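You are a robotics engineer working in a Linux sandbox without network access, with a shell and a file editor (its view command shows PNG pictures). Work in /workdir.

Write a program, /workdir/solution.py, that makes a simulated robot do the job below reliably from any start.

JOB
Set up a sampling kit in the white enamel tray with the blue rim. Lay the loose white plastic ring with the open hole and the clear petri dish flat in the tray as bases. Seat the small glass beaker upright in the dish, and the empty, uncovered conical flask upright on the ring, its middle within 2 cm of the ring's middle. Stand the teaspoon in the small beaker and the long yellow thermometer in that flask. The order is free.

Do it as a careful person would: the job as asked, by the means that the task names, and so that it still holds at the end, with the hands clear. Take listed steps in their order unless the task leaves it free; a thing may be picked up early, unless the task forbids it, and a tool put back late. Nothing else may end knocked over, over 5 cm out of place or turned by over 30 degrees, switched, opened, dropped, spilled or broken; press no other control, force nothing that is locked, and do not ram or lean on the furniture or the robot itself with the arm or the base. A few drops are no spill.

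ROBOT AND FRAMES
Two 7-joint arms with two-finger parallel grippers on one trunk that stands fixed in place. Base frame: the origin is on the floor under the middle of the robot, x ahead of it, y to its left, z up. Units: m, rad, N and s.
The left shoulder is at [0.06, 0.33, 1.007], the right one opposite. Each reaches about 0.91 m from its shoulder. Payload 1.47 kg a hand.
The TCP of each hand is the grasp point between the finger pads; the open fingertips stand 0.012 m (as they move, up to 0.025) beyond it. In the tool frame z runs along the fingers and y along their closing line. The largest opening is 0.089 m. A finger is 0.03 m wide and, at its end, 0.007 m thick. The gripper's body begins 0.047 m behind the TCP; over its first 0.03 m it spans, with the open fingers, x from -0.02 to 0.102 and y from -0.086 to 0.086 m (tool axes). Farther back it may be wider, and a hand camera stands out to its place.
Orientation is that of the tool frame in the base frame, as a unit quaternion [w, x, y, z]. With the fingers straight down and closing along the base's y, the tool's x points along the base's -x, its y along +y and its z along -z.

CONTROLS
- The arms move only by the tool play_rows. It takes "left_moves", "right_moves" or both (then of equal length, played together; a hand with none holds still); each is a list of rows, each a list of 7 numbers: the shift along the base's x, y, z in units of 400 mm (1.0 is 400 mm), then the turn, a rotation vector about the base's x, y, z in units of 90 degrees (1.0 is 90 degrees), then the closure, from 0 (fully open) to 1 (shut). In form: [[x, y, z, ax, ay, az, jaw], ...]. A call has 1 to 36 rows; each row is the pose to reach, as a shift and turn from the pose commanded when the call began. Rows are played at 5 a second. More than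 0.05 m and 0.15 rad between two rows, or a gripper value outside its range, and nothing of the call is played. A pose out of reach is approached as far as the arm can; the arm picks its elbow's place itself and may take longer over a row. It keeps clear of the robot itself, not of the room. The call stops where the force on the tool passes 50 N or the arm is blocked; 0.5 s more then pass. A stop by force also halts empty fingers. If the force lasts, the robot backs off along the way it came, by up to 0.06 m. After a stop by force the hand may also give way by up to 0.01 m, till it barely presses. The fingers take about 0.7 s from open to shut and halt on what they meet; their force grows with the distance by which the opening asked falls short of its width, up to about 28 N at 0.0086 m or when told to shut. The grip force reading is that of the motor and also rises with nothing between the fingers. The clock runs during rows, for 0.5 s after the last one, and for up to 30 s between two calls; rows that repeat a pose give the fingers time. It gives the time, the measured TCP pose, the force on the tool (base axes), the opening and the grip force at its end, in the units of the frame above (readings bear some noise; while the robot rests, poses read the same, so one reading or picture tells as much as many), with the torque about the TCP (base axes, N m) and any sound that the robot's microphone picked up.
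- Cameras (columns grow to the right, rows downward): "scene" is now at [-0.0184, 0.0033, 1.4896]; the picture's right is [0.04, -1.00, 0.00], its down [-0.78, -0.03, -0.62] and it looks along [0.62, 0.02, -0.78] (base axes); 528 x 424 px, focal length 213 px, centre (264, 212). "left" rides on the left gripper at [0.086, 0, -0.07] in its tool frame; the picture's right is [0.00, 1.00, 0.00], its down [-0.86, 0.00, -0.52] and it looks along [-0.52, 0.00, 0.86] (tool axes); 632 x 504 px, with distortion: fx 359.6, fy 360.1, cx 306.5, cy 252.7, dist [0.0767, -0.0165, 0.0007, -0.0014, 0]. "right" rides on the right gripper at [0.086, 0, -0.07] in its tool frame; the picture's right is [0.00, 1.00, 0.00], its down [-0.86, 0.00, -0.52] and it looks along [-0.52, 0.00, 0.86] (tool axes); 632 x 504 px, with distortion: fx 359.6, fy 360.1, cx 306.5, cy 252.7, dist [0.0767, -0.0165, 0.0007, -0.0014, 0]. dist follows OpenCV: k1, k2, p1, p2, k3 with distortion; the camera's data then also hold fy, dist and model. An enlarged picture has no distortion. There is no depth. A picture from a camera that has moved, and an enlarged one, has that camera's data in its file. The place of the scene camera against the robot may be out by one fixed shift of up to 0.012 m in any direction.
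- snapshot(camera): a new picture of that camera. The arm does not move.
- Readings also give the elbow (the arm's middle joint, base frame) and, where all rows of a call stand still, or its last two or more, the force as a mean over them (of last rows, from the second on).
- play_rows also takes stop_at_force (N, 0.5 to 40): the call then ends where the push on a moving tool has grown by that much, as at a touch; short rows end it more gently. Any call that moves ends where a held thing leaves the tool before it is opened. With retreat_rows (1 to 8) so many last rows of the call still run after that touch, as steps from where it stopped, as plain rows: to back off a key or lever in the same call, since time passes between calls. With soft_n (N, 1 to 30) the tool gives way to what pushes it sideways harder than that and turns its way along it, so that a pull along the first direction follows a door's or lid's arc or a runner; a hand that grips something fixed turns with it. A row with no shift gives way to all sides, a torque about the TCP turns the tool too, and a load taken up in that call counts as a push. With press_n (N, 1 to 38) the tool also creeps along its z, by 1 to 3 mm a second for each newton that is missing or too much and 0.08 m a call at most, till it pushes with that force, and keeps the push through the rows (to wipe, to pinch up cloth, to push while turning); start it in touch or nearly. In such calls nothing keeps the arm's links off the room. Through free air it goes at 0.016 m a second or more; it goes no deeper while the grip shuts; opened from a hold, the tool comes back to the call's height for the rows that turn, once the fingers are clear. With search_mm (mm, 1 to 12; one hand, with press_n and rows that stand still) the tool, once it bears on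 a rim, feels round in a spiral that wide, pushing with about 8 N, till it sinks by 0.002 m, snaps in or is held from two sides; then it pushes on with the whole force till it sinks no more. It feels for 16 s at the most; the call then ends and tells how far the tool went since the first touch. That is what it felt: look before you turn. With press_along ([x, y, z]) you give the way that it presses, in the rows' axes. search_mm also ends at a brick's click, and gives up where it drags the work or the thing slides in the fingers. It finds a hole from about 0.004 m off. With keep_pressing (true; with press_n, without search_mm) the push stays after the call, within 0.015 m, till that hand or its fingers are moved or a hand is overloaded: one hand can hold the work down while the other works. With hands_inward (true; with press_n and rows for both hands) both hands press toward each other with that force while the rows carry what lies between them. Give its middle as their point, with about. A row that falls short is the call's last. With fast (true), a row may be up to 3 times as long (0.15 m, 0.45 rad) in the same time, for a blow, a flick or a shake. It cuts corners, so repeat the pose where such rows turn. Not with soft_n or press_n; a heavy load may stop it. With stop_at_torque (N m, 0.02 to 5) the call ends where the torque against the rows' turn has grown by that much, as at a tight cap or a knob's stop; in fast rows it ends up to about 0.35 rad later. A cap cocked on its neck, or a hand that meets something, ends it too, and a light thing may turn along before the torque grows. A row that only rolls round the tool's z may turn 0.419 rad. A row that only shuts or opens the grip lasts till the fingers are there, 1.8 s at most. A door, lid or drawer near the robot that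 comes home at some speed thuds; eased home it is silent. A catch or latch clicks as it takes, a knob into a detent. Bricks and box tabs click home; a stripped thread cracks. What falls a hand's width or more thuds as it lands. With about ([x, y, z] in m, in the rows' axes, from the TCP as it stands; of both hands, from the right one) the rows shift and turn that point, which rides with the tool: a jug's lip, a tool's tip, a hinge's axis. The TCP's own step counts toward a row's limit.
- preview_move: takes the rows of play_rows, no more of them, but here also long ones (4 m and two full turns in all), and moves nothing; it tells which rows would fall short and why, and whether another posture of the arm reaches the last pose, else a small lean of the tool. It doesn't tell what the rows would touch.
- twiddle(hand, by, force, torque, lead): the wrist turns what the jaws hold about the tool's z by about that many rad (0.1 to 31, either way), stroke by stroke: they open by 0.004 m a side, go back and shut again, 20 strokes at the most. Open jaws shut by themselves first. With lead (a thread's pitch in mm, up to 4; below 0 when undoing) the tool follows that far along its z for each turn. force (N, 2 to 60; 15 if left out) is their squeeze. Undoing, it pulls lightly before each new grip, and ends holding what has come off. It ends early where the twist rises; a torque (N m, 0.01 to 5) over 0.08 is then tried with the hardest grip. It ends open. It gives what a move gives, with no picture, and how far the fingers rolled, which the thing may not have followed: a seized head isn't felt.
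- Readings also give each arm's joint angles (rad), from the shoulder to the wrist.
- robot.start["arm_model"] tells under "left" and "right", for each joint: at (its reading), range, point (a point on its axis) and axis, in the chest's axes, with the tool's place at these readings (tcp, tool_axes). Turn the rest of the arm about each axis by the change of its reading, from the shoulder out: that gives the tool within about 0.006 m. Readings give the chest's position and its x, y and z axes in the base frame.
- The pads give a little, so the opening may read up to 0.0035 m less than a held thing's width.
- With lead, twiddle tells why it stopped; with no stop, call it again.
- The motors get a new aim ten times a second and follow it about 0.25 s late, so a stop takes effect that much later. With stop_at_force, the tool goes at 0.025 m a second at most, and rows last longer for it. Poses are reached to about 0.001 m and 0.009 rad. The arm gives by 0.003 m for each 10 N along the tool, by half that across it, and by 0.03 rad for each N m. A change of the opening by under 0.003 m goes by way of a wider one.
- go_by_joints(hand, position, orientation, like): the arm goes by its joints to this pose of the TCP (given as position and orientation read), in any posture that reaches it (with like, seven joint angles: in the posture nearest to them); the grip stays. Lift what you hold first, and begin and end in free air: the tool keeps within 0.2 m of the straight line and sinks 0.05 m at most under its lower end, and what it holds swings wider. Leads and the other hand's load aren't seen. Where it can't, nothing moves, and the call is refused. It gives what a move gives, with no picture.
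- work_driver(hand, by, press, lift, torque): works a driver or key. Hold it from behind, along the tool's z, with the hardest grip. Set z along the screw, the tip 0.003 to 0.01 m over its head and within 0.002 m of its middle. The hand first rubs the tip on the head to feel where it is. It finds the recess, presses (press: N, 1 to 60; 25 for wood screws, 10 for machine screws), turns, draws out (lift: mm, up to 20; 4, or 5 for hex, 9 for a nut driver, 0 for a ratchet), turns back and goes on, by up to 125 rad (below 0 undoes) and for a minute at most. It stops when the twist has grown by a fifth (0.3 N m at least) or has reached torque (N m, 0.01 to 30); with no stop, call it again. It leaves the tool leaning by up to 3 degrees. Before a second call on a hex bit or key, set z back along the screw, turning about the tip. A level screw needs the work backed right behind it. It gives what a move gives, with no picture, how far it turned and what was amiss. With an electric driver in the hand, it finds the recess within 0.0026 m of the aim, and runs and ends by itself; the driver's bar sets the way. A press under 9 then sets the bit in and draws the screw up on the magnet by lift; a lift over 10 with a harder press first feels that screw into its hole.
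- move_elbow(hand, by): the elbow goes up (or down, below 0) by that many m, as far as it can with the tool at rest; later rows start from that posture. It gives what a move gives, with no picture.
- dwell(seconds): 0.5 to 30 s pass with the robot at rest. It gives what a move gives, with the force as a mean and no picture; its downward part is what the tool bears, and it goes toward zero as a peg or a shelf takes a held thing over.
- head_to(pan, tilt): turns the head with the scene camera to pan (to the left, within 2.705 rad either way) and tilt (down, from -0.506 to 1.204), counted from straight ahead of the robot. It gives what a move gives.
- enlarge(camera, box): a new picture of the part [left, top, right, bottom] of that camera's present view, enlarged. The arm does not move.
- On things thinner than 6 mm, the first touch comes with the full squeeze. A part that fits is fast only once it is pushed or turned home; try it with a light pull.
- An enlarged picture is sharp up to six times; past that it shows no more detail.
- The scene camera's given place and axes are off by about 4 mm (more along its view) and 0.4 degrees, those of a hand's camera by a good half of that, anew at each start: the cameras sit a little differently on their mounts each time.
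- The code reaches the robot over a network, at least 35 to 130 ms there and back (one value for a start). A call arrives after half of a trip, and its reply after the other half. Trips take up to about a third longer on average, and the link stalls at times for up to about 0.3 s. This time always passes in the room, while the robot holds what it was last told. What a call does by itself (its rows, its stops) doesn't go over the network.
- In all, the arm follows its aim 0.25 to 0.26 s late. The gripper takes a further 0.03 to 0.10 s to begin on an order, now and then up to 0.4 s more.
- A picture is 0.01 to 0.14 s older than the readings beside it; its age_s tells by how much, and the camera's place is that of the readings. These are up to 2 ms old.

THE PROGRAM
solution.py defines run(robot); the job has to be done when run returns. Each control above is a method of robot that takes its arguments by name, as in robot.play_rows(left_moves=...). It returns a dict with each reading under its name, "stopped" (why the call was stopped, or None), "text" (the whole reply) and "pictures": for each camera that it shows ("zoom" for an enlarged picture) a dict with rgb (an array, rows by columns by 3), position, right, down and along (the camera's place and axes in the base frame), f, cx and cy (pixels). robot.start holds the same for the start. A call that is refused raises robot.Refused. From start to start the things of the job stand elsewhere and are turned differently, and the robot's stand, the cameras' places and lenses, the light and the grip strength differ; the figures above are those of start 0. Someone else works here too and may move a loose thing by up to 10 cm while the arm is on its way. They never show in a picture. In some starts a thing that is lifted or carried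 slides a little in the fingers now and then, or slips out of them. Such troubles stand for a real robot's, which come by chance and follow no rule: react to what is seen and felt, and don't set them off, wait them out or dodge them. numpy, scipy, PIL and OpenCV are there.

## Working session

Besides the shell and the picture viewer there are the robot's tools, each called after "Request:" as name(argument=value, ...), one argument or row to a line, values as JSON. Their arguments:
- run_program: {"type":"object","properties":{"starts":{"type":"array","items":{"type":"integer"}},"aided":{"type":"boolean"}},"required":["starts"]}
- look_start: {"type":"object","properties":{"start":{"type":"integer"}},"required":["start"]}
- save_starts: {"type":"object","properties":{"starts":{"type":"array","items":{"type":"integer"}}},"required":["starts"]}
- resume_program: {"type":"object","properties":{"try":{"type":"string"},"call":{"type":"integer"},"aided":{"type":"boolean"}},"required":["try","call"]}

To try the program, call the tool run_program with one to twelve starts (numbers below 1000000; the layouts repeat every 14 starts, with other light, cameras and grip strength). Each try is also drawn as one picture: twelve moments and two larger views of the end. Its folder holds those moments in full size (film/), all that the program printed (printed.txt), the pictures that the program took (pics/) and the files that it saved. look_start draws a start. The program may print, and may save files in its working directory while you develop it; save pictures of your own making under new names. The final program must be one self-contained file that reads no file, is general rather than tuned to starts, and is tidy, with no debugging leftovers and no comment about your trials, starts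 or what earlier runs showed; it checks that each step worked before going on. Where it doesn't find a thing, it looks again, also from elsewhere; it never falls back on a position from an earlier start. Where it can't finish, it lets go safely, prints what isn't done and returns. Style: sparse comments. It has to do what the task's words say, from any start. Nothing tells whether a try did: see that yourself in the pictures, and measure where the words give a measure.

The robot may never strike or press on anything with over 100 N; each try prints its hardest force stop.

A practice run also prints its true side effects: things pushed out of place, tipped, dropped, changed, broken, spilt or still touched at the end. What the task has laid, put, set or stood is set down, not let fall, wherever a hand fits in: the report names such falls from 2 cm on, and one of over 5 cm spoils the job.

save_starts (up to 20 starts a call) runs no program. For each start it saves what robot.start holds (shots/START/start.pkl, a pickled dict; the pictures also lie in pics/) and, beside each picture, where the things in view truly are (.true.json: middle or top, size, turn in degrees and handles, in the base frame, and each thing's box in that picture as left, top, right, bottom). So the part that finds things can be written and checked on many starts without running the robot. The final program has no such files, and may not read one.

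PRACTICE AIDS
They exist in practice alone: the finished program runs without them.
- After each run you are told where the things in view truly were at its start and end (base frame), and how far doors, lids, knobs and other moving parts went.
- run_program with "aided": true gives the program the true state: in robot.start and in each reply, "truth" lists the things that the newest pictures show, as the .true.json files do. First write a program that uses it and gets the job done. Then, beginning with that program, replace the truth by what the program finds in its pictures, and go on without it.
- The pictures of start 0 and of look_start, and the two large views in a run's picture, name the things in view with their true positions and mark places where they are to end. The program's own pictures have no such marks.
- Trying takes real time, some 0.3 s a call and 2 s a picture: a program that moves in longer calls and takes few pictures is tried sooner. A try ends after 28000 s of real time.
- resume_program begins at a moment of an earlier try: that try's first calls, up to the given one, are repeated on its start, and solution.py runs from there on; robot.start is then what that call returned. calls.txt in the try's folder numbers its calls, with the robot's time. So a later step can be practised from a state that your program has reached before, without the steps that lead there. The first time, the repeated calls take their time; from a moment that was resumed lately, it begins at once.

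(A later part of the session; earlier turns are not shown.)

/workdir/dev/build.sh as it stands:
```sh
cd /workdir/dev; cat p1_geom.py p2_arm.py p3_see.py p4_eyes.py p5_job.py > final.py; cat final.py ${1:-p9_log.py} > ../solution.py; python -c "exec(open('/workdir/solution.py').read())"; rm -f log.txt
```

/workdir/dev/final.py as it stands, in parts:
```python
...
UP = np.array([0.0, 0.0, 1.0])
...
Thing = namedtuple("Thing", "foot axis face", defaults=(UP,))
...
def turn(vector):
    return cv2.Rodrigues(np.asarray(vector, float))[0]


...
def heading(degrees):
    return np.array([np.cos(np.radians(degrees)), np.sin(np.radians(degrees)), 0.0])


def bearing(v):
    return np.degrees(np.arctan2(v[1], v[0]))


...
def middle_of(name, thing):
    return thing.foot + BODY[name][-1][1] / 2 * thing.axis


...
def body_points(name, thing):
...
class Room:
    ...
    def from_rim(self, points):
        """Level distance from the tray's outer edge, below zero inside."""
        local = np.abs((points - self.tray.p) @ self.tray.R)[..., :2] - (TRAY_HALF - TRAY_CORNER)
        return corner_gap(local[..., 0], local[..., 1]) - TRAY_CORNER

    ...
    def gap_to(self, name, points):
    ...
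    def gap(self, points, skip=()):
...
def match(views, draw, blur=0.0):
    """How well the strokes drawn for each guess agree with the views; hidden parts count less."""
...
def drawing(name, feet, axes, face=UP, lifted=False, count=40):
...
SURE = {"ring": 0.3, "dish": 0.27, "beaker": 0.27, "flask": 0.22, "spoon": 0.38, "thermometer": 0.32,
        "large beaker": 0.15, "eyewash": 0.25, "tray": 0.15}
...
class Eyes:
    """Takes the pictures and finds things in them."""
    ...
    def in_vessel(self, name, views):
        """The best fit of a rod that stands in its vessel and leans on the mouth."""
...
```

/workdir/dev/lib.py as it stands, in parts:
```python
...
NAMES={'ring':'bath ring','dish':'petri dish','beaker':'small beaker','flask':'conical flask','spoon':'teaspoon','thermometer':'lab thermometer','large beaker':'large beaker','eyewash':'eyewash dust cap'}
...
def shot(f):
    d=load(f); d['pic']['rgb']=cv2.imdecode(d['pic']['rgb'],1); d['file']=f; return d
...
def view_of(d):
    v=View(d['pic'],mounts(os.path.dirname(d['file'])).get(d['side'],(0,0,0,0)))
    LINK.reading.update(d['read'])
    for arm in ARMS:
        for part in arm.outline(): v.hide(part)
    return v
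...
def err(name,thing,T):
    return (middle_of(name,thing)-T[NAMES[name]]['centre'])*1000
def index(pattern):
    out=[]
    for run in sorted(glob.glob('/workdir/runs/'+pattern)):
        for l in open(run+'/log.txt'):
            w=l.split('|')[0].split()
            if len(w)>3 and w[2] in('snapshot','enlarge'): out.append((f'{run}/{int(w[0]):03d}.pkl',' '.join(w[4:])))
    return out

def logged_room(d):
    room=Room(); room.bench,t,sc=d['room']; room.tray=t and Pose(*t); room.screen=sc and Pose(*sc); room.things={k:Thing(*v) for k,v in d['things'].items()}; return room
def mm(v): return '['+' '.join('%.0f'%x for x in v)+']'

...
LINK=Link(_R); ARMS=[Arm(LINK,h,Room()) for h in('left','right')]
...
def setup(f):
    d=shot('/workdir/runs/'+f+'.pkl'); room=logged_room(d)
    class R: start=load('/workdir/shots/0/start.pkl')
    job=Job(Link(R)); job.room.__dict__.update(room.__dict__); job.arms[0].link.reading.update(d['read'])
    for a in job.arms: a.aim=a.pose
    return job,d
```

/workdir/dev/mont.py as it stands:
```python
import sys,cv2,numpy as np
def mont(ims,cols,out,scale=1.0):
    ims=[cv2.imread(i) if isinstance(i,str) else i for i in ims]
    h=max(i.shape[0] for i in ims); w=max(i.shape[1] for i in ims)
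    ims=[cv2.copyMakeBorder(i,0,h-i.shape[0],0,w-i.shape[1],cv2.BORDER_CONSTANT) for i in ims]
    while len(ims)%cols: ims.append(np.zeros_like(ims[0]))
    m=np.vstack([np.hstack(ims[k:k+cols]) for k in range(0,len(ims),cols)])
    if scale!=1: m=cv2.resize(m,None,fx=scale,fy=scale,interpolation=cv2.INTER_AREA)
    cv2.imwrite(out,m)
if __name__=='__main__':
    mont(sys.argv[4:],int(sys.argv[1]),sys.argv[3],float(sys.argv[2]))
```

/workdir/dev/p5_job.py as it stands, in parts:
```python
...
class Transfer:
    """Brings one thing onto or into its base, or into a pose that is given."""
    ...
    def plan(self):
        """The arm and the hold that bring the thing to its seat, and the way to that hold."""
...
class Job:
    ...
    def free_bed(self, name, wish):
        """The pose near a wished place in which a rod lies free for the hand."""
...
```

```bash
cd /workdir/dev; cat p5_job.py
```

```text
# Where in the tray the two bases are wanted.
SPOT = {"dish": (-0.035, 0.11), "ring": (-0.035, -0.08)}
# The opening of the fingers before a grip, and the least and most that a true hold reads.
GRIP = {
    "dish": (0.026, 0.002, 0.012),
    "ring": (0.064, 0.036, 0.054),
    "beaker": (WIDE, 0.06, 0.08),
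    "flask": (0.07, 0.026, 0.042),
    "spoon": (0.03, -0.002, 0.014),
    "thermometer": (0.03, 0.004, 0.013),
}
# How far from its lower end a rod is taken, the best first.
GRASPS = {"spoon": (0.115, 0.12, 0.125), "thermometer": (0.205, 0.225, 0.245, 0.265, 0.185, 0.17)}
# The heights over its seat at which a thing is looked at on its way down.
STATIONS = {"dish": (0.055, 0.018), "beaker": (0.075, 0.018), "spoon": (0.121, 0.06, 0.018),
            "ring": (0.055, 0.018), "flask": (0.08, 0.018), "thermometer": (0.17, 0.11, 0.018)}
# How far off its seat a thing may be let down.
SLACK = {"beaker": 0.008, "flask": 0.004, "dish": 0.0025, "ring": 0.004, None: 0.008}
# Points of the bench that each hand looks at, with its direction and tilt.
SIGHTS = {"left": (((0.55, 0.24), 0, 50), ((0.58, -0.04), -50, 56)),
          "right": (((0.55, -0.14), 0, 48), ((0.58, 0.12), 45, 58))}

# A low hold has the fingertips on the ground.
Hold = namedtuple("Hold", "pose cost low")


def tips_at(name, point, R):
    """The tool's pose that has its pads round a point and the lowest fingertip at its height."""
    sunk = fingertip(GRIP[name][0]) * -R[2, 2] + 0.015 * abs(R[2, 0])
    return Pose(point + sunk * UP - 0.015 * R[:, 2] * [1, 1, 0], R)


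def rod_holds(name, rod, ground, any_way):
    """Holds from which a rod can be stood in its vessel, or any that will move it."""
    spots = GRASPS[name]
    if any_way:
        spots = np.arange(0.06, BODY[name][-1][1] - 0.01, 0.015)
    best = 0.5 * BODY[name][-1][1] if any_way else spots[0]
    slope = 90 - lean(rod.axis)
    for along, tilt, side, flip in product(spots, (0, -15, 15, -30), (0, 0.007, -0.007), (1, -1)[:1 + any_way]):
        R = attitude(bearing(flip * rod.axis), tilt + flip * slope * (abs(slope) > 4))
        point = rod.foot + along * rod.axis + side * R[:, 1]
        low = point[2] < ground + 0.02
        pose = tips_at(name, np.r_[point[:2], ground if low else point[2] - 0.012], R)
        yield Hold(pose, abs(tilt) / 15 + abs(along - best) / 0.03 + abs(side) / 0.004, low)


def round_holds(name, thing, ground):
    """Holds on the wall of a base or round a glass, turned along with it where it leans."""
    spin, level = swing(UP, thing.axis), lean(thing.axis) < 4
    yaws = np.arange(-180, 180, 15) + (0 if level else bearing(thing.axis))
    if name in SPOT:
        low, radius = level and thing.foot[2] < ground + 0.007, 0.0425 if name == "dish" else 0.046
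        for yaw, side, tilt in product(yaws, (1, -1), (0, 8)):
            R = attitude(yaw, tilt)
            pose = tips_at(name, side * radius * R[:, 1] + (ground - thing.foot[2] if low else 0.006) * UP, R)
            yield Hold(Pose(thing.foot + spin @ pose.p, spin @ R), tilt / 4, low)
    else:
        height, best = (0.076, 15) if name == "beaker" else (0.122, 30)
        for yaw, tilt in product(yaws, range(0, best + 40 if level else 106, 15)):
            pose = Pose(thing.foot + height * thing.axis, spin @ attitude(yaw, tilt))
            yield Hold(pose, abs(tilt - best) / 40, False)


class Transfer:
    """Brings one thing onto or into its base, or into a pose that is given."""

    def __init__(self, eyes, name, place=None):
        self.eyes, self.room, self.name, self.place = eyes, eyes.room, name, place
        self.base = BASE[name] if place is None else None
        self.laid = name in RODS and place is not None
        self.stations = (0.055,) if self.laid else STATIONS[name]
        self.lift = (0.055 + SAG.get(name, 0)) * UP
        self.opening, _, self.width = GRIP[name]
        self.arm, self.origin, self.grasped, self.held = None, None, None, None
        self.drop, self.trail, self.aside = None, [], np.zeros(3)

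    @property
    def seat(self):
        if self.base is None:
            return self.place.foot
        return self.room.things[self.base].foot + BEARS[self.base][0] * UP + self.aside

    def placing(self, held, yaw, height=0.0):
        """The tool's pose, facing yaw, that has a held thing so high over its seat."""
        if self.laid:
            R = attitude(bearing(self.place.axis * held.axis[0]))
            return holding(held, R, Thing(self.seat + height * UP, self.place.axis))
        slant, back = {"beaker": (12, 0.008), "flask": (4, 0.005)}.get(self.base, (0, 0))
        axis = turn(np.radians(slant) * heading(yaw + 90)) @ UP
        goal = Thing(self.seat - back * heading(yaw) + height * axis, axis)
        return holding(held, attitude(yaw, np.degrees(np.arctan2(held.axis[0], -held.axis[2]))), goal)

    def plan_drop(self, arm, held, state):
        """A way to the seat: the poses that lead over it, and the hand's direction there."""
        name = self.name
        skip = (name, "bench") if name in SPOT or self.laid else (name,)
        load = np.vstack([body_points(name, held) @ turn([0, slip, 0]) for slip in (-0.15, 0, 0.15)])
        if name in SAG and lean(self.room.things[name].axis) < 45:
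            load = np.vstack([load, load - SAG[name] * held.axis])
        options = []
        for yaw in [0] if self.laid else range(-180, 180, 15):
            over, pose = self.placing(held, yaw, self.stations[0]), self.placing(held, yaw)
            if arm.within_reach(pose) and arm.within_reach(over):
                gap = arm.hand_gap([pose, backed(pose, 0.03), over], Leg(pose, self.opening, skip))
                spin = np.linalg.norm(turn_between(state[0].R, pose.R))
                in_the_way = (heading(yaw) @ heading(bearing(self.seat))) ** 2 * (2 if name in RODS else 1)
                if gap > 0.002:
                    options.append((arm.strain(pose) + spin / 4 + 0.01 / gap + in_the_way, yaw, over, pose))
        for _, yaw, over, pose in sorted(options, key=lambda option: option[0])[:6]:
            then = [Leg(pose, self.width, skip, None, 0.002),
                    Leg(backed(pose, 0.08), self.opening, skip, None, 0.002)]
            poses, _ = arm.route(over, state, then, opening=self.width, skip=(name,), load=load, margin=0.006)
            if poses:
                return poses, yaw
        return None

    def plan(self):
        """The arm and the hold that bring the thing to its seat, and the way to that hold."""
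        name, thing = self.name, self.room.things[self.name]
        ground = self.room.ground(middle_of(name, thing))
        holds = rod_holds(name, thing, ground, self.laid) if name in RODS else round_holds(name, thing, ground)
        options = []
        for hold, arm in product(holds, self.eyes.arms):
            if not arm.within_reach(hold.pose):
                continue
            held, facing = in_tool(thing, hold.pose), bearing(self.seat - arm.shoulder)
            ends = [self.placing(held, facing + off) for off in (0, 90, -90)]
            ends = [pose for pose in ends if arm.within_reach(pose)]
            leg = Leg(hold.pose, self.opening, (name, "bench") if hold.low else (name,), None, 0.002)
            gap = arm.hand_gap([backed(hold.pose, d) for d in (0, 0.02, 0.05)], leg) if ends else 0
            if gap > leg.margin:
                cost = hold.cost + arm.strain(hold.pose) + min(map(arm.strain, ends)) + 0.012 / gap
                options.append((cost + 0.5 * (self.arm is arm.other), arm, hold, held, leg))
        for _, arm, hold, held, leg in sorted(options, key=lambda option: option[0])[:30]:
            then = [leg, leg._replace(to=shifted(hold.pose, self.lift), opening=self.width)]
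            poses, state = arm.route(backed(hold.pose, 0.09), then=then, opening=self.opening)
            self.drop = poses and self.plan_drop(arm, held, state)
            if self.drop:
                return arm, hold, poses
        return None

    def reach(self):
        """Brings a hand's fingers round the thing where it is now seen to be."""
        name, eyes = self.name, self.eyes
        for _ in range(6):
            plan = self.plan()
            if plan is None and self.arm:
                self.arm.park()
                plan = self.plan()
            if plan is None:
                return None
            arm, hold, poses = plan
            arm.other.park()
            self.arm, arm.jaw = arm, 1 - self.opening / WIDE
            arm.move(poses)
            before = self.room.things[name]
            now = eyes.follow(name, [eyes.shoot(arm)])
            if apart(now.foot, before.foot) > 0.008 or now.axis @ before.axis < 0.998:
                continue
            spin = swing(before.axis, now.axis)
            pose = Pose(now.foot + spin @ (hold.pose.p - before.foot), spin @ hold.pose.R)
            arm.move([backed(pose, 0.075)])
            blocked = arm.feel((0.069 if hold.low else 0.075) * pose.R[:, 2], 0.005)
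            if not blocked and eyes.still_there(name, [eyes.shoot(arm)]):
                return hold
            arm.move([backed(pose, 0.12)], 0.015)
            eyes.follow(name, [eyes.shoot(arm)])
        raise Trouble(f"the {name} does not stay put")

    def take(self, hold):
        name, arm, (opening, least, most) = self.name, self.arm, GRIP[self.name]
        if hold.low:
            if not arm.feel(-0.014 * UP, 0.001):
                raise Trouble(f"no ground is felt at the {name}")
            if name in SPOT:
                spare = 0.002 + fingertip((least + most) / 2) - fingertip(opening)
                arm.move([shifted(arm.aim, spare * UP)])
        self.origin = self.room.things[name]
        self.grasped = self.held = in_tool(self.origin, arm.pose)
        self.width = arm.grip(0.0)
        if not least < self.width < most:
            raise Trouble(f"the {name} was missed")
        self.trail = [shifted(arm.aim, self.lift)]
        arm.move(self.trail, 0.015)
        self.check_grip()
        self.eyes.fallen.pop(name, None)
        if name == "spoon" and self.width < 0.002:
            # Rolled onto its edge, the handle is too thin to be felt.
            self.grasped = self.held = self.held._replace(face=np.array([0.0, 1.0, 0.0]))
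            if self.eyes.find(name, [self.eyes.shoot(arm)], middle_of(name, self.origin)).score > SURE[name]:
                raise Slipped("the spoon was left behind")

    def check_grip(self):
        if self.arm.read("opening") < GRIP[self.name][1] / 2:
            raise Slipped(f"the {self.name} has slipped out")

    def look(self, views):
        """Measures how the thing now sits in the fingers."""
        name, arm = self.name, self.arm
        self.check_grip()
        fit = self.eyes.in_hand(name, views, arm.pose, self.grasped, self.held)
        if fit.score < 0.4 * SURE[name]:
            raise Trouble(f"the {name} is not to be seen in the hand")
        self.room.things[name], self.held = fit.thing, in_tool(fit.thing, arm.pose)

    def in_mouth(self):
        vessel, rod = self.room.things[self.base], self.room.things[self.name]
        mouth = vessel.foot + BODY[self.base][-1][1] * UP
        along = (mouth - rod.foot)[2] / rod.axis[2]
        return along < 0 or apart(rod.foot + along * rod.axis, mouth) < MOUTH[self.base]

    def align(self, yaw, height):
        """Brings the thing over its seat by sight, and tells whether a small move did it."""
        name, arm, eyes = self.name, self.arm, self.eyes
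        for _ in range(3):
            views = [eyes.shoot(arm), eyes.overview(self.seat + (height + BODY[name][-1][1]) / 2 * UP)]
            self.look(views[1:] if name == "spoon" else views)
            if self.base:
                eyes.follow(self.base, views, 0.006 * (height < self.stations[0]))
            pose = self.placing(self.held, yaw, height)
            miss = apart(self.room.things[name].foot, in_room(self.held, pose).foot)
            if miss > 0.03 or (self.base in MOUTH and not self.in_mouth()):
                return False
            arm.move([pose], 0.008, 0.03)
            if miss < SLACK[self.base]:
                return True
        return miss < 2 * SLACK[self.base]

    def lower(self, yaw):
        """Lowers the thing station by station, and tells whether it has come to bear on its seat."""
        arm, last = self.arm, self.stations[-1]
        if self.laid:
            return arm.feel(-(last + 0.015) * UP, 0.002, 2.0)
        for height, lower in zip(self.stations, self.stations[1:]):
            if not self.align(yaw, height):
                return False
            if arm.feel(self.placing(self.held, yaw, lower).p - arm.aim.p, 0.004, 2.0):
                return False
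        if not self.align(yaw, last):
            return False
        way = self.placing(self.held, yaw).p - arm.aim.p
        touched = arm.feel(way + 0.03 * unit(way), 0.001, 2.0)
        if touched and self.base == "dish":
            # A small circle nudges the light dish to the middle under the beaker.
            middle = shifted(arm.aim, 0.002 * UP)
            arm.play([middle, *(shifted(middle, 0.003 * heading(a)) for a in range(0, 391, 30)), middle])
            touched = arm.feel(-0.015 * UP, 0.001, 2.0)
        above = (in_room(self.held, arm.pose).foot - self.seat)[2]
        return touched and above < (0.012 if self.name in RODS else 0.006)

    def put(self):
        name, arm, eyes = self.name, self.arm, self.eyes
        if self.base in MOUTH:
            eyes.offered.add(name)
        for attempt, aside in enumerate((0, 0, *(0.004 * heading(45 + 90 * k) for k in (0, 2, 1, 3)))):
            self.aside = aside
            drop = self.plan_drop(arm, self.held, (arm.pose, arm.joints))
            if drop is None and attempt:
                raise Trouble(f"there is no way on with the {name}")
            poses, yaw = drop or self.drop
            arm.move(poses, 0.03, 0.1)
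            self.trail += poses
            if self.lower(yaw):
                break
            thing = in_room(self.held, arm.pose)
            rise = self.seat[2] + self.stations[0] + 0.01 - thing.foot[2]
            way = thing.axis / thing.axis[2] if self.base in MOUTH else UP
            self.trail.append(shifted(arm.aim, max(rise, 0.005) * way))
            arm.move(self.trail[-1:], 0.008)
        else:
            raise Trouble(f"the {name} does not go onto its seat")
        self.room.things[name], self.trail = in_room(self.held, arm.pose), []
        arm.grip(self.opening)
        arm.move([backed(arm.aim, 0.09)], 0.012)
        views = [eyes.shoot(arm), eyes.overview(middle_of(name, self.room.things[name]))]
        if self.base not in MOUTH:
            eyes.follow(name, views)
        elif not eyes.stands_in(name, views):
            raise Trouble(f"the {name} is not to be seen in the {self.base}")

    def put_back(self):
        """Sets the thing down where it was taken from, by the way that it came."""
        arm = self.arm
        over = holding(self.held, self.trail[0].R, self.origin._replace(foot=self.origin.foot + self.lift))
        self.eyes.offered.discard(self.name)
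        arm.play(arm.rows(self.trail[:0:-1] + [over], 0.015, 0.07))
        if not arm.feel((self.room.bench - arm.aim.p[2]) * UP, 0.002, 2.0):
            raise Trouble(f"nothing is felt under the {self.name}")
        self.room.things[self.name] = in_room(self.held, arm.pose)

    def withdraw(self):
        arm = self.arm
        arm.grip(self.opening)
        arm.move([shifted(arm.aim, 0.08 * unit(UP - arm.aim.R[:, 2]))], 0.012)

    def carry(self, hold):
        try:
            self.take(hold)
            self.put()
        except Trouble as trouble:
            if self.trail and not isinstance(trouble, Slipped):
                self.put_back()
            raise

    def run(self):
        """Tells whether any arm could bring the thing there."""
        try:
            hold = self.reach()
            if hold:
                self.carry(hold)
        except Trouble as trouble:
            if isinstance(trouble, Slipped):
                self.eyes.fallen[self.name] = middle_of(self.name, in_room(self.held, self.arm.pose)), 0.13
            if self.arm:
                self.withdraw()
            raise
        if self.arm:
            self.arm.park()
        return hold is not None


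class Job:
    def __init__(self, link):
        self.room = Room()
        left, right = self.arms = [Arm(link, side, self.room) for side in ("left", "right")]
        left.other, right.other = right, left
        self.eyes = Eyes(link, self.room, self.arms)
        self.surveys, self.spots, self.tries = 0, {}, dict.fromkeys(ORDER, 0)

    def unfold(self):
        for arm in self.arms:
            aside = Pose(arm.shoulder + [0.3, -0.03 * arm.outward, 0.245], attitude(-150 * arm.outward))
            arm.move([aside, arm.home])

    def survey(self):
        """Looks the bench over with both hands, each time from other places."""
        room, views = self.room, []
        swerve = (0, 1, -1, 0.5, -0.5)[self.surveys % 5]
        self.surveys += 1
        for arm in self.arms:
            arm.park()
        for arm in self.arms:
            arm.jaw = 0.0
            for (x, y), yaw, tilt in SIGHTS[arm.side]:
                point = np.array([x - 0.03 * abs(swerve), y + 0.04 * swerve, room.bench])
                poses, _ = arm.route(looking_at(point, yaw + 15 * swerve, tilt, 0.52))
                if poses:
                    arm.move(poses)
                    views.append(self.eyes.shoot(arm))
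            arm.park()
        if self.eyes.head:
            views.append(self.eyes.overview(room.tray.p + 0.08 * UP, 0.28))
            views += [self.eyes.overview(room.things[name].foot + 0.08 * UP, 0.125)
                      for name in MOUTH if self.done(name)]
        self.eyes.survey(views)
        if not self.eyes.head:
            self.eyes.aim_head()

    def done(self, name):
        room = self.room
        thing = room.things.get(name)
        if thing is None:
            return False
        if name in SPOT:
            return lean(thing.axis) < 4 and room.from_rim(thing.foot) < -BODY[name][0][2] - 0.02
        if not self.done(BASE[name]):
            return False
        offset = apart(thing.foot, room.things[BASE[name]].foot)
        if name in RODS:
            return lean(thing.axis) < 50 and offset < 0.045
        return lean(thing.axis) < 4 and offset < 0.012

    def set_right(self, name):
        """Whether a thing is done; a bare base that lies far off its spot gets another try."""
        if not self.done(name):
            return False
        if name not in SPOT or self.tries[name] > 3 or any(self.done(top) for top in MOUTH if BASE[top] == name):
            return True
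        return name in self.spots and apart(self.room.things[name].foot, self.spots[name].foot) < 0.03

    def free_spot(self, name, wish, in_tray):
        """The place near a wished one where a thing has room to stand."""
        room = self.room
        places = room.resting(None, patch(wish[:2], 0.2, 0.005))
        free = room.gap(places + 0.008 * UP, (name, "bench")) - BODY[name][0][2]
        allowed = (free > 0.003) & (places[:, 0] > WORK_AREA[0][0] + 0.08)
        if in_tray:
            allowed &= room.from_rim(places) < 0
        cost = np.linalg.norm((places - wish)[:, :2], axis=1) + 4 * np.maximum(0.02 - free, 0)
        return Thing(places[np.argmin(cost + 9 * ~allowed)], UP)

    def free_bed(self, name, wish):
        """The pose near a wished place in which a rod lies free for the hand."""
        room, beds = self.room, []
        for place, yaw in product(room.resting(None, patch(wish[:2], (0.1, 0.25), 0.025)), range(-90, 91, 30)):
            rod = Thing(place + LYING[name][0] * UP - BODY[name][-1][1] / 2 * heading(yaw), heading(yaw))
            pose = next(rod_holds(name, rod, place[2], False)).pose
            points = np.vstack([body_points(name, rod), pose.p + hand_points(GRIP[name][0]) @ pose.R.T])
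            gap = min(room.gap(points, (name, "bench")).min(), rod.foot[0] - WORK_AREA[0][0])
            beds.append((apart(place, wish) + abs(yaw) / 600 + 30 * max(0.02 - gap, 0), rod))
        return min(beds, key=lambda bed: bed[0])[1]

    def step(self, name):
        """Brings a thing to its place, or else to where it is easier to take."""
        tray, middle = self.room.tray, np.array([0.5, 0.0, self.room.bench])
        self.tries[name] += 1
        if name in SPOT:
            self.spots[name] = self.free_spot(name, tray.p + tray.R @ np.r_[SPOT[name], 0], True)
        if Transfer(self.eyes, name, self.spots.get(name)).run():
            return
        place = self.free_bed(name, (tray.p + middle) / 2) if name in RODS else self.free_spot(name, middle, False)
        if not Transfer(self.eyes, name, place).run():
            self.tries[name] += 2
            raise Trouble(f"no arm can bring the {name} to its place")

    def next_step(self):
        """The first thing that can be placed now; one that keeps failing waits for the others."""
        ready = [name for name in ORDER if name in self.room.things and not self.set_right(name)
                 and (name in SPOT or self.set_right(BASE[name])) and self.tries[name] < 10]
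        return min(ready, key=lambda name: self.tries[name] // 5, default=None)

    def work(self):
        self.unfold()
        for _ in range(12):
            try:
                self.survey()
                if all(map(self.done, ORDER)):
                    return
                if not self.next_step() and all(name in self.room.things for name in ORDER):
                    break
                for _ in range(10):
                    if self.next_step():
                        self.step(self.next_step())
            except Trouble as trouble:
                print("Looking again:", trouble)
        for arm in self.arms:
            with suppress(Trouble):
                arm.park()
        print("Not done:", ", ".join(name for name in ORDER if not self.done(name)))


def run(robot):
    Job(Link(robot)).work()
```

```bash
cd /workdir/dev; cat p9_log.py lib.py t35.py t36.py t38.py t30.py lg.sh vp.py; ls ../ ../*/ | head -80
```

```text
import pickle, traceback, time, sys
NAMES={'ring':'bath ring','dish':'petri dish','beaker':'small beaker','flask':'conical flask','spoon':'teaspoon','thermometer':'lab thermometer','large beaker':'large beaker'}
np.set_printoptions(precision=4,suppress=True,linewidth=200)
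TRUTH={}; COUNT=[0]; LOG=open('log.txt','w'); ROOM=[None]
def log(*a): print(*a,file=LOG,flush=True)
def _tag():
    f=sys._getframe(2); words=[]; extra={}
    while f:
        n=f.f_code.co_name; me=f.f_locals.get('self')
        if isinstance(me,Transfer) and not words:
            words=[n,me.name]+(['%.3f'%f.f_locals['height']] if n=='align' else [])
            if n=='reach': words[0]=['ready','at','again'][sorted(_lines).index(f.f_lineno)]
            extra=dict(held=me.held and tuple(me.held),arm=me.arm.side)
        if isinstance(me,Job) and n=='survey': words=['survey',str(me.surveys)]
        f=f.f_back
    return ' '.join(words),extra
import dis
_lines={i.positions.lineno for i in dis.get_instructions(Transfer.reach) if i.argval=='shoot'}
_call=Link.call
def _logged(self,name,**kw):
    COUNT[0]+=1
    r=_call(self,name,**kw)
    changed=[]
    for t in r.get('truth') or []:
        o=TRUTH.get(t['name'])
        if o and t['name'] in NAMES.values() and 'foot_top_z' in t and (np.abs(np.array(o.get('centre') or o.get('top'))-(t.get('centre') or t.get('top'))).max()>0.0015 or abs(o['tilt']-t['tilt'])>1): changed.append(f"{t['name'].split()[-1]} {t.get('centre') or t.get('top')} y{t['yaw']:.0f} t{t['tilt']} z{t['foot_top_z'][0]}")
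        TRUTH[t['name']]=t
    h='left' if 'left_moves' in kw or 'left' in (kw.get('camera'),kw.get('hand')) else 'right'
    g=self.reading
    if name in('snapshot','enlarge'):
        pic=list(r['pictures'].values())[0]; tag,extra=_tag()
        pic=dict(pic); pic['rgb']=cv2.imencode('.png',pic['rgb'])[1]
        room=ROOM[0]; extra['things']={k:tuple(v) for k,v in room.things.items()}; extra['room']=(room.bench,room.tray and tuple(room.tray),room.screen and tuple(room.screen))
        pickle.dump(dict(pic=pic,side=kw['camera'],tag=tag,truth=dict(TRUTH),fresh=[t['name'] for t in r.get('truth') or []],read={k:v for k,v in g.items() if k not in('pictures','arm_model','truth')},**extra),open(f'{COUNT[0]:03d}.pkl','wb'))
        log(COUNT[0],'%.1f'%g['time_s'],name,kw['camera'],tag,'|',changed or '')
    else:
        n=len(kw.get(h+'_moves',[]))
        extra=[l for l in r['text'].split('\n') if not l.startswith(('left_','right_','time_s','chest','head pan','left joints','right joints','stopped in'))]
        log(COUNT[0],'%.1f'%g['time_s'],name.replace('play_rows',''),h[0],n,'sf' if 'stop_at_force' in kw else '',g[h+'_position'],'F',g[h+'_force'],'open',g[h+'_opening'],'STOP '+r['stopped'].replace('the force on the tool changed by as much as was asked','touch').split('; the commanded')[0].replace('stopped in ','') if r['stopped'] else '',extra or '',changed or '')
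    return r
Link.call=_logged
def _err(name,thing):
    t=TRUTH.get(NAMES.get(name))
    if thing is None or not t or 'centre' not in t: return ''
    return 'err %s'%np.round((middle_of(name,thing)-t['centre'])*1000).astype(int).tolist()
def _wrap(cls,method,show):
    old=getattr(cls,method)
    def new(self,*a,**k):
        t0=time.process_time(); out=old(self,*a,**k); log('   ',method,show(self,out,*a),'%.1fs'%(time.process_time()-t0)); return out
    setattr(cls,method,new)
_fit=lambda self,fit,name,*a:f"{name} {fit.score:.2f} {middle_of(name,fit.thing).round(3) if fit.thing else ''} lean {lean(fit.thing.axis) if fit.thing else 0:.0f} {_err(name,fit.thing)}"
_wrap(Eyes,'find',_fit); _wrap(Eyes,'askew',_fit); _wrap(Eyes,'in_vessel',_fit); _wrap(Eyes,'in_hand',_fit)
_wrap(Eyes,'settle',lambda self,out,name,fit,views,last:f"{name} {out} stayed {refine(name,views,last,LEVEL/2).score if last else 0:.2f} {_err(name,self.room.things.get(name))}")
_wrap(Eyes,'still_there',lambda self,out,name,views:f"{name} {out} stayed {refine(name,views,self.room.things[name],LEVEL/2).score:.2f} {_err(name,self.room.things[name])}")
_wrap(Transfer,'lower',lambda self,out,yaw:f"{self.name} {out} yaw {yaw} above {(in_room(self.held,self.arm.pose).foot-self.seat)[2]:.4f}")
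_wrap(Transfer,'plan',lambda self,out:f"{self.name}{' laid' if self.laid else ''} "+(f"{out[0].side} yaw {bearing(out[1].pose.R[:,0]):.0f} tilt {180-lean(out[1].pose.R[:,2]):.0f} n {len(out[2])}" if out else 'NONE'))
_ti=Trouble.__init__
def _trouble(self,*a): _ti(self,*a); log('TROUBLE',*a)
Trouble.__init__=_trouble
_ri=Room.__init__
def _room(self): _ri(self); ROOM[0]=self
Room.__init__=_room
_run=run
def run(robot):
    for t in robot.start.get('truth') or []: TRUTH[t['name']]=t
    t0=time.process_time()
    try: _run(robot)
    except Exception as e:
        log(traceback.format_exc()); print('EXC',repr(e))
    print('calls',COUNT[0],'cpu %.0f'%(time.process_time()-t0))
import pickle,json,time,glob,sys
for _f in ('p1_geom.py','p2_arm.py','p3_see.py','p4_eyes.py'): exec(open('/workdir/dev/'+_f).read())
from mont import mont
np.set_printoptions(precision=4,suppress=True,linewidth=170)
def load(p): return pickle.load(open(p,'rb'))
def pose_of(read,h):
    w,x,y,z=read[h+'_orientation']; return Pose(np.array(read[h+'_position']),Rotation.from_quat([x,y,z,w]).as_matrix())
def overlay(view,draws,scale=1,im=None,col=(0,0,255)):
    if im is None: im=cv2.resize(view.rgb[:,:,::-1],None,fx=scale,fy=scale,interpolation=cv2.INTER_CUBIC)
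    for draw in draws:
        for s in draw(view.eye):
            px,_=view.pixels(s.points[0])
            for u,v in px:
                if abs(u)<5000 and abs(v)<5000: cv2.circle(im,(int(round((u+.5)*scale-.5)),int(round((v+.5)*scale-.5))),1,col,-1)
    return im
NAMES={'ring':'bath ring','dish':'petri dish','beaker':'small beaker','flask':'conical flask','spoon':'teaspoon','thermometer':'lab thermometer','large beaker':'large beaker','eyewash':'eyewash dust cap'}
import os
_src=open('/workdir/dev/p4_true.py').read(); exec(_src[_src.index('def true_thing'):_src.index('class Eyes')])
def shot(f):
    d=load(f); d['pic']['rgb']=cv2.imdecode(d['pic']['rgb'],1); d['file']=f; return d
def mounts(run):
    c=run+'/fault.cache'
    if not os.path.exists(c):
        ds=[shot(f) for f in sorted(glob.glob(run+'/[0-9]*.pkl'))[:9]]; out={}
        for h in('left','right'):
            out[h]=np.mean([camera_fault(View(d['pic']),finger_strokes(pose_of(d['read'],h),d['read'][h+'_opening']),0.003) for d in ds if d['side']==h and d['read'][h+'_opening']>0.085][:3],0)
        z=[shot(f'{run}/{int(l.split()[0]):03d}.pkl') for l in open(run+'/log.txt') if ' enlarge ' in l and 'survey' in l]; z=sorted(z[::-1],key=lambda d:round(d['pic']['f'],-2))[:1]
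        if z:
            t=z[0]['truth']['enamel tray']
            out['scene']=camera_fault(View(z[0]['pic']),draw_tray(np.r_[(t.get('centre') or t['top'])[:2],0.85][None],[0],('blue','dark'))(None),0.01,0.003)
        pickle.dump(out,open(c,'wb'))
    return load(c)
def view_of(d):
    v=View(d['pic'],mounts(os.path.dirname(d['file'])).get(d['side'],(0,0,0,0)))
    LINK.reading.update(d['read'])
    for arm in ARMS:
        for part in arm.outline(): v.hide(part)
    return v
def true_room(T):
    room=Room(); room.bench=0.85
    t=T['enamel tray']; room.tray=Pose(np.r_[(t.get('centre') or t['top'])[:2],0.85],np.eye(3))
    e=np.r_[T['eyewash dust cap']['centre'][:2],0.85]
    room.screen=Pose(np.array([0.6,e[1]-0.155+0.003,0.85]),np.eye(3))
    room.things['eyewash']=Thing(e,UP); room.things['eyewash lever']=Thing(e+[-0.02,0.035,0],UP)
    room.things['large beaker']=Thing(room.tray.p+[0.249,-0.152,0],UP)
    for n,k in NAMES.items():
        if k in T and n in ORDER: room.things[n]=true_thing(n,T[k])
    return room
def err(name,thing,T):
    return (middle_of(name,thing)-T[NAMES[name]]['centre'])*1000
def index(pattern):
    out=[]
    for run in sorted(glob.glob('/workdir/runs/'+pattern)):
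        for l in open(run+'/log.txt'):
            w=l.split('|')[0].split()
            if len(w)>3 and w[2] in('snapshot','enlarge'): out.append((f'{run}/{int(w[0]):03d}.pkl',' '.join(w[4:])))
    return out

def logged_room(d):
    room=Room(); room.bench,t,sc=d['room']; room.tray=t and Pose(*t); room.screen=sc and Pose(*sc); room.things={k:Thing(*v) for k,v in d['things'].items()}; return room
def mm(v): return '['+' '.join('%.0f'%x for x in v)+']'

class _R:
    Refused=KeyError; start=load('/workdir/shots/0/start.pkl')
LINK=Link(_R); ARMS=[Arm(LINK,h,Room()) for h in('left','right')]
exec(open('/workdir/dev/p5_job.py').read())
def setup(f):
    d=shot('/workdir/runs/'+f+'.pkl'); room=logged_room(d)
    class R: start=load('/workdir/shots/0/start.pkl')
    job=Job(Link(R)); job.room.__dict__.update(room.__dict__); job.arms[0].link.reading.update(d['read'])
    for a in job.arms: a.aim=a.pose
    return job,d
from lib import *
rng=np.random.default_rng(int(sys.argv[1])); name='spoon'; bad=[]; n=0
for run in sys.argv[2:]:
    f=[f for f,t in index(run) if t=='ready '+name][0]
    job,d=setup(f[len('/workdir/runs/'):-4]); room=job.room; base=room.things[name]
    for a in job.arms:
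        a.link.reading[a.side+'_joint angles']=a.posture; a.link.reading[a.side+'_position']=a.home.p
        x,y,z,w=Rotation.from_matrix(a.home.R).as_quat(); a.link.reading[a.side+'_orientation']=[w,x,y,z]; a.aim=a.pose
    k=0
    while k<12:
        mid=middle_of(name,base)+heading(rng.uniform(0,360))*rng.uniform(0.04,0.1)+rng.choice([0,1])*rng.uniform(0,0.1)*np.array([0,1,0])
        ax=turn(np.radians(rng.normal(0,22))*UP)@base.axis
        th=Thing(mid-0.07*ax,ax); pts=body_points(name,th)
        if room.gap(pts,(name,'bench')).min()<0.001 or room.from_rim(mid)>0: continue
        k+=1; n+=1; room.things[name]=th; t0=time.time()
        p=Transfer(job.eyes,name).plan()
        if p is None: bad.append(1); print(run,'NONE',mm((mid-room.tray.p)*1000),'yaw %.0f'%bearing(ax),'beaker %.3f'%room.gap_to('beaker',pts).min(),'rim %.3f'%room.from_rim(pts).max(),'thermo %.3f'%room.gap_to('thermometer',pts).min(),'%.1fs'%(time.time()-t0))
print(len(bad),n)
from lib import *
from itertools import groupby
def groups(run):
    for tag,g in groupby(index(run),key=lambda x:x[1]):
        yield tag,[f for f,_ in g]
if __name__=='__main__':
  for run in sys.argv[1:]:
    for tag,fs in groups(run):
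        if not(tag.startswith('survey') or tag in('put spoon','put beaker')): continue
        ds=[shot(f) for f in fs]; T=ds[-1]['truth']; room=logged_room(ds[-1])
        if 'beaker' not in room.things or room.from_rim(room.things['beaker'].foot)>0: continue
        room.things['beaker']=true_thing('beaker',T['small beaker'])
        inside=T['teaspoon']['centre'][2]>0.9
        views=[view_of(d) for d in ds]; eyes=Eyes(LINK,room,ARMS)
        fit=eyes.in_vessel('spoon',views)
        each=[match([v],drawing('spoon',fit.thing.foot[None],fit.thing.axis[None],fit.thing.face))[0] for v in views]
        print(fs[0][-19:-4],tag,'IN ' if inside else 'out','%.2f'%fit.score,mm(err('spoon',fit.thing,T)) if inside else '',mm(np.array(each)*100))
from t36 import *
def mask(v,name,thing,w):
    for s in drawing(name,thing.foot[None],thing.axis[None],count=120)(v.eye):
        px,dep=v.pixels(s.points[0])
        for (a,b),dd in zip(px,dep):
            if abs(a)<3000 and abs(b)<3000 and dd>0.03: cv2.circle(v.open,(int(round(a)),int(round(b))),int(w*v.focal[0]/dd+1),0,-1)
def inv(room,name,views):
    base = BASE[name]
    vessel, (floor, radius) = room.things[base], BEARS[base]
    feet = patch((0, 0), radius, 0.007)
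    feet = feet[np.linalg.norm(feet, axis=1) < radius] + (floor+0.003) * UP
    mouth = directions([90], 0.25 / MOUTH[base]) * (MOUTH[base] - 0.004) + BODY[base][-1][1] * UP
    axes = unit(mouth - feet[:, None]).reshape(-1, 3)
    feet = vessel.foot + np.repeat(feet, len(mouth), axis=0)
    return best_of(search(name, views, feet, axes, loose(name)[:5], heading(a)) for a in range(0,360,45))
for run in sys.argv[1:]:
    for tag,fs in groups(run):
        if not(tag.startswith('survey') or tag in('put spoon','put beaker')): continue
        ds=[shot(f) for f in fs]; T=ds[-1]['truth']; room=logged_room(ds[-1])
        if 'beaker' not in room.things or room.from_rim(room.things['beaker'].foot)>0: continue
        inside=T['teaspoon']['centre'][2]>0.9
        if len(ds)>3: ds=[ds[0],ds[5]]
        views=[view_of(d) for d in ds]; out=[]
        for m in(1,):
            if m:
                for v in views: mask(v,'beaker',room.things['beaker'],0.002)
            t0=time.time(); fit=inv(room,'spoon',views)
            each=[match([v],drawing('spoon',fit.thing.foot[None],fit.thing.axis[None],fit.thing.face))[0] for v in views]
            out+=['%.2f'%fit.score,mm(err('spoon',fit.thing,T)) if inside else '',mm(np.array(each)*100),'|']
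        print(fs[0][-19:-4],tag,'IN ' if inside else 'out',*out,'%.1fs'%(time.time()-t0))
from lib import *
for run in sorted(glob.glob('/workdir/runs/01[123]*')):
    f=sorted(glob.glob(run+'/[0-9]*.pkl'))
    if not f: continue
    d=load(f[-1]); T=d['truth']
    out=[]
    for n in ORDER:
        t=T.get(NAMES[n])
        if t and 'centre' in t: out.append(f"{n[:2]} {t['centre']} t{t['tilt']} z{t['foot_top_z'][0]}")
    print(run[-11:],' '.join(out).replace(', ',','))
# lg.sh run range [width] [grep]
sed -n "$2" /workdir/runs/$1/log.txt | grep -E "${4:-.}" | sed 's/ F \[[^]]*\]//; s/snapshot //; s/  */ /g; s/, /,/g' | cut -c1-${3:-200}
import sys,glob,pickle,cv2,numpy as np
from mont import mont
# vp.py run scale cols tagword...
run=glob.glob('/workdir/runs/'+sys.argv[1])[0]; ims=[]
for f in sorted(glob.glob(run+'/[0-9]*.pkl')):
    d=pickle.load(open(f,'rb'))
    if any(w in d['tag'] or w==f[-7:-4] for w in sys.argv[4:]):
        im=cv2.imdecode(d['pic']['rgb'],1)[:,:,::-1].copy()
        cv2.putText(im,f[-7:-4]+' '+d['side'][0]+' '+d['tag'],(5,20),0,0.6,(0,0,255),2); ims.append(im)
mont(ims,int(sys.argv[3]),'/workdir/pics/a.png',float(sys.argv[2]))
../:
dev
pics
runs
shots
solution.py
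start0

../dev/:
base.py
build.sh
build_true.sh
e1.py
e2.py
e3.py
e4.py
ed.py
final.py
geo.py
kin.py
lg.sh
lib.py
mont.py
o1.txt
o2.txt
p1_geom.py
p2_arm.py
p3_old.py
p3_see.py
p4_eyes.py
p4_true.py
p4_v14.py
p5_job.py
p5_old.py
p5_v14.py
p9_log.py
pk.py
t1.py
t10.py
t11.py
t12.py
t13.py
t14.py
t15.py
t16.py
t17.py
t18.py
t19.py
t2.py
t20.py
t21.py
t22.py
t23.py
t24.py
t25.py
t26.py
t27.py
t28.py
t29.py
t3.py
t30.py
t31.py
t32.py
t33.py
t34.py
t35.py
t36.py
t37.py
t38.py
t4.py
t5.py
t6.py
t7.py
t8.py
t9.py
v1.py
vp.py

../pics/:
a.png
```

```bash
cd /workdir/dev; export OMP_NUM_THREADS=1; ls ../runs | tail -30; cat > t35.py <<'EOF'
from lib import *
rng=np.random.default_rng(int(sys.argv[1])); name='spoon'; bad=[]; n=0
for run in sys.argv[2:]:
    f=[f for f,t in index(run) if t=='ready '+name][0]
    job,d=setup(f[len('/workdir/runs/'):-4]); room=job.room; base=room.things[name]
    for a in job.arms:
        a.link.reading[a.side+'_joint angles']=a.posture; a.link.reading[a.side+'_position']=a.home.p
        x,y,z,w=Rotation.from_matrix(a.home.R).as_quat(); a.link.reading[a.side+'_orientation']=[w,x,y,z]; a.aim=a.pose
    k=0
    while k<12:
        mid=middle_of(name,base)+heading(rng.uniform(0,360))*rng.uniform(0.04,0.1)+rng.choice([0,1])*rng.uniform(0,0.1)*np.array([0,1,0])
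        ax=turn(np.radians(rng.normal(0,22))*UP)@base.axis
        th=Thing(mid-0.07*ax,ax); pts=body_points(name,th)
        if room.gap(pts,(name,'bench')).min()<0.001 or room.from_rim(mid)>0: continue
        k+=1; n+=1; room.things[name]=th; t0=time.time()
        p=Transfer(job.eyes,name).plan()
        if p is None:
            t1=time.time()
            bed=job.free_bed(name,(room.tray.p+[0.5,0,room.bench])/2); p2=Transfer(job.eyes,name,bed).plan()
            room.things[name]=bed; p3=Transfer(job.eyes,name).plan()
            bad.append(p2 is None or p3 is None); print(run,'NONE',mm((mid-room.tray.p)*1000),'yaw %.0f'%bearing(ax),'beaker %.3f'%room.gap_to('beaker',pts).min(),'rim %.3f'%room.from_rim(pts).max(),'thermo %.3f'%room.gap_to('thermometer',pts).min(),'%.1fs'%(t1-t0),'relay',p2 is not None,p3 is not None,mm((middle_of(name,bed)-room.tray.p)*1000),'%.0f'%bearing(bed.axis),'%.1fs'%(time.time()-t1),flush=True)
print(len(bad),sum(bad),n)
EOF
ls ../runs | grep ^014
```

```text
011_start3
012_start1
012_start3
012_start4
012_start5
012_start6
012_start7
012_start8
012_start9
013_start10
013_start11
013_start12
013_start13
013_start4
013_start5
013_start7
013_start8
013_start9
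014_start10
014_start28
014_start29
014_start3
014_start30
014_start31
014_start32
014_start33
014_start34
014_start35
014_start36
014_start37
014_start10
014_start28
014_start29
014_start3
014_start30
014_start31
014_start32
014_start33
014_start34
014_start35
014_start36
014_start37
```

```bash
cd /workdir/dev; export OMP_NUM_THREADS=1; (timeout 560 python t35.py 1 014_start28 014_start29 014_start30 014_start31 > o1.txt 2>&1 &) ; timeout 560 python t35.py 2 014_start32 014_start33 014_start34 014_start35 > o2.txt 2>&1; sleep 5; cat o1.txt o2.txt
```

```text
014_start28 NONE [32 -73 11] yaw -3 beaker 0.110 rim -0.043 thermo 0.002 0.2s relay True True [-26 -130 12] 0 7.0s
014_start28 NONE [-50 49 11] yaw 20 beaker 0.011 rim -0.024 thermo 0.068 0.1s relay True True [-26 -130 12] 0 3.6s
014_start30 NONE [20 -145 11] yaw -18 beaker 0.110 rim -0.027 thermo 0.016 0.1s relay True True [-26 -102 12] 0 5.0s
014_start30 NONE [22 -138 11] yaw -19 beaker 0.110 rim -0.033 thermo 0.011 0.2s relay True True [-26 -102 12] 0 6.4s
014_start31 NONE [30 -80 11] yaw 6 beaker 0.110 rim -0.045 thermo 0.002 0.1s relay True True [-26 -125 12] 0 4.7s
5 0 48
014_start32 NONE [25 -160 11] yaw -3 beaker 0.110 rim -0.026 thermo 0.012 0.2s relay True True [-10 -82 12] 0 5.3s
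014_start32 NONE [27 -141 11] yaw -5 beaker 0.110 rim -0.045 thermo 0.002 0.1s relay True True [-10 -82 12] 0 6.2s
014_start33 NONE [-51 17 11] yaw 14 beaker 0.044 rim -0.022 thermo 0.066 0.1s relay True True [-6 -107 12] 0 5.6s
014_start34 NONE [-54 -162 11] yaw -2 beaker 0.110 rim -0.020 thermo 0.069 0.2s relay False True [-25 -135 12] 0 4.6s
014_start34 NONE [-42 -160 11] yaw -5 beaker 0.110 rim -0.027 thermo 0.057 0.2s relay True True [-25 -135 12] 0 4.2s
014_start35 NONE [13 -144 11] yaw -15 beaker 0.110 rim -0.032 thermo 0.010 0.2s relay True True [-26 -107 12] 0 6.8s
6 1 48
```

```bash
cd /workdir/dev; export OMP_NUM_THREADS=1; cat > t36.py <<'EOF'
from lib import *
from itertools import groupby
def groups(run):
    for tag,g in groupby(index(run),key=lambda x:x[1]):
        yield tag,[f for f,_ in g]
if __name__=='__main__':
  for run in sys.argv[1:]:
    for tag,fs in groups(run):
      for name,base in(('spoon','beaker'),('thermometer','flask')):
        if not(tag.startswith('survey') or tag in('put '+name,'put '+base)): continue
        d=shot(fs[-1]); T=d['truth']; room=logged_room(d)
        if base not in room.things or room.from_rim(room.things[base].foot)>0: continue
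        if np.linalg.norm(err(base,room.things[base],T))>12: continue
        inside=T[NAMES[name]]['centre'][2]>0.9
        views=[view_of(shot(f)) for f in fs]; eyes=Eyes(LINK,room,ARMS); t0=time.time()
        fit=eyes.in_vessel(name,views)
        each=[match([v],drawing(name,fit.thing.foot[None],fit.thing.axis[None],fit.thing.face))[0] for v in views]
        print(fs[0][-19:-4],tag,name[:5],'IN ' if inside else 'out','%.2f'%(fit.score/SURE[name]),mm(err(name,fit.thing,T)) if inside else '',mm(np.array(each)*100),'%.1fs'%(time.time()-t0),flush=True)
EOF
(timeout 560 python t36.py 014_start10 014_start28 014_start29 014_start3 014_start30 014_start31 > o1.txt 2>&1 &) ; timeout 560 python t36.py 014_start3[2-7] > o2.txt 2>&1; sleep 15; cat o1.txt o2.txt
```

```text
014_start10/062 put beaker spoon out 0.49  [35 -2] 3.5s
014_start10/095 put spoon spoon IN  1.05 [-4 2 -4] [45 38] 4.4s
014_start10/111 survey 2 spoon IN  0.84 [-4 4 -6] [26 0 0 10 37 43] 9.0s
014_start10/216 survey 3 spoon IN  0.69 [-5 6 -9] [22 0 0 -5 34 43] 8.1s
014_start10/245 put flask therm out 0.12  [4 -2] 0.6s
014_start10/275 put thermometer therm IN  1.62 [-1 -1 3] [55 52] 0.6s
014_start10/280 survey 4 spoon IN  0.75 [-4 3 -5] [25 0 0 -0 37 44 -1] 9.6s
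014_start10/280 survey 4 therm IN  1.15 [1 -1 1] [50 3 21 52 48 0 36] 1.8s
014_start28/063 put beaker spoon out 0.57  [33 10] 4.9s
014_start28/080 survey 2 spoon out 0.29  [9 0 0 -3 6 11] 10.7s
014_start28/092 survey 3 spoon out 0.40  [0 0 0 23 7 10] 9.3s
014_start28/147 put flask therm out 0.03  [-3 3] 0.7s
014_start28/173 put thermometer therm IN  1.88 [-0 -1 2] [69 55] 0.8s
014_start28/177 survey 4 spoon out 0.33  [38 0 0 -11 28 28 20] 9.4s
014_start28/177 survey 4 therm IN  1.33 [1 -1 2] [46 39 19 50 53 0 39] 1.8s
014_start28/190 survey 5 spoon out 0.39  [-5 0 0 10 12 9 0] 9.1s
014_start28/190 survey 5 therm IN  1.35 [1 -1 3] [55 9 -11 45 53 0 40] 1.8s
014_start29/060 put beaker spoon out 0.63  [42 -2] 5.0s
014_start29/096 put spoon spoon IN  1.10 [-4 -1 -3] [54 28] 4.9s
014_start29/153 put flask therm out 0.06  [4 -2] 0.7s
014_start29/180 put thermometer therm IN  1.78 [-1 0 2] [69 47] 0.8s
014_start29/185 survey 2 spoon IN  0.64 [-5 -0 -2] [29 0 0 -4 30 38 0] 8.6s
014_start29/185 survey 2 therm IN  1.27 [1 -0 2] [59 -3 25 54 43 0 39] 1.7s
/014_start3/062 put beaker spoon out 0.80  [32 29] 4.4s
/014_start3/089 put spoon spoon IN  1.35 [-0 0 -4] [55 54] 4.7s
/014_start3/134 put flask therm out 0.09  [-1 1] 0.6s
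/014_start3/160 put thermometer therm IN  1.83 [1 -0 2] [69 50] 0.7s
/014_start3/165 survey 2 spoon IN  1.00 [-2 -2 -1] [48 0 0 2 49 51 13] 9.3s
/014_start3/165 survey 2 therm IN  1.35 [0 -1 2] [53 42 29 50 48 0 38] 2.0s
014_start30/081 put beaker spoon out 0.76  [40 10] 5.1s
014_start30/114 put spoon spoon IN  1.17 [1 2 -2] [47 46] 4.2s
014_start30/162 put flask therm out 0.04  [-5 2] 0.6s
014_start30/192 put thermometer therm IN  1.69 [1 1 2] [58 51] 0.7s
014_start30/197 survey 2 spoon IN  0.78 [-1 1 0] [43 0 0 -14 46 48 0] 10.0s
014_start32/060 put beaker spoon out 0.48  [46 11] 4.5s
014_start32/093 put spoon spoon IN  0.88 [-1 -0 -3] [37 25] 4.2s
014_start32/144 put flask therm out 0.11  [8 -4] 0.7s
014_start32/170 put thermometer therm IN  1.60 [1 -1 0] [59 42] 0.7s
014_start32/175 survey 2 spoon IN  0.51 [-3 4 -6] [21 -2 0 2 26 28 0] 11.6s
014_start32/175 survey 2 therm IN  1.37 [1 -2 1] [35 47 54 47 41 0 32] 1.6s
014_start33/059 put beaker spoon out 0.51  [37 2] 4.3s
014_start33/092 put spoon spoon IN  1.03 [-5 -0 1] [37 45] 5.4s
014_start33/139 put flask therm out 0.12  [5 -4] 0.7s
014_start33/166 put thermometer therm IN  1.71 [1 0 1] [60 50] 0.6s
014_start33/171 survey 2 spoon IN  0.61 [-6 2 -2] [27 0 0 -16 43 44 0] 10.0s
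014_start33/171 survey 2 therm IN  1.47 [-0 -1 2] [63 47 36 51 45 0 35] 2.0s
014_start34/060 put beaker spoon out 0.42  [33 -4] 4.9s
014_start34/092 put spoon spoon IN  1.10 [-2 -2 1] [41 44] 5.1s
014_start34/140 put flask therm out 0.13  [9 -1] 0.6s
014_start34/167 put thermometer therm IN  1.73 [1 -1 1] [66 47] 0.7s
014_start34/172 survey 2 spoon IN  0.84 [-3 2 -3] [40 0 0 1 45 44 0] 9.2s
014_start34/172 survey 2 therm IN  1.29 [-0 -2 0] [50 43 22 54 41 0 31] 2.0s
014_start35/059 put beaker spoon out 0.58  [39 5] 4.7s
014_start35/086 put spoon spoon IN  1.00 [-3 3 -4] [40 36] 4.7s
014_start35/137 put flask therm out 0.13  [8 -6] 0.7s
014_start35/163 put thermometer therm IN  1.65 [-1 0 1] [59 46] 0.7s
014_start35/168 survey 2 spoon IN  0.54 [1 3 -5] [17 0 0 -18 24 25 -1] 10.7s
014_start35/168 survey 2 therm IN  1.39 [1 -0 2] [58 40 38 50 44 0 33] 2.1s
014_start36/062 put beaker spoon out 0.70  [46 6] 4.9s
014_start36/097 put spoon spoon IN  1.13 [-2 -1 -1] [49 37] 4.7s
014_start36/152 put flask therm out 0.15  [6 -1] 0.7s
014_start36/179 put thermometer therm IN  1.61 [0 -1 1] [61 43] 0.7s
014_start36/184 survey 2 spoon IN  0.58 [-1 -0 1] [27 0 0 -9 39 28 2] 8.4s
014_start36/184 survey 2 therm IN  1.21 [0 -1 0] [53 9 26 52 39 0 38] 1.8s
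014_start37/063 put beaker spoon out 0.54  [22 7] 4.8s
014_start37/094 put spoon spoon IN  1.15 [-3 -3 1] [46 44] 4.8s
014_start37/139 put flask therm out 0.08  [6 -5] 0.7s
014_start37/170 put thermometer therm IN  1.75 [-2 -1 2] [62 49] 0.7s
014_start37/175 survey 2 spoon IN  0.84 [-5 5 -9] [43 0 0 -3 42 41 0] 9.1s
014_start37/175 survey 2 therm IN  1.32 [-0 -1 2] [55 29 25 54 43 0 33] 1.8s
```

```bash
cd /workdir/dev; sh build.sh; df -h /workdir | tail -1; du -sh ../runs
```

```text
/dev/vda        252G  4.3G   77G   6% /
2.9G	../runs
```

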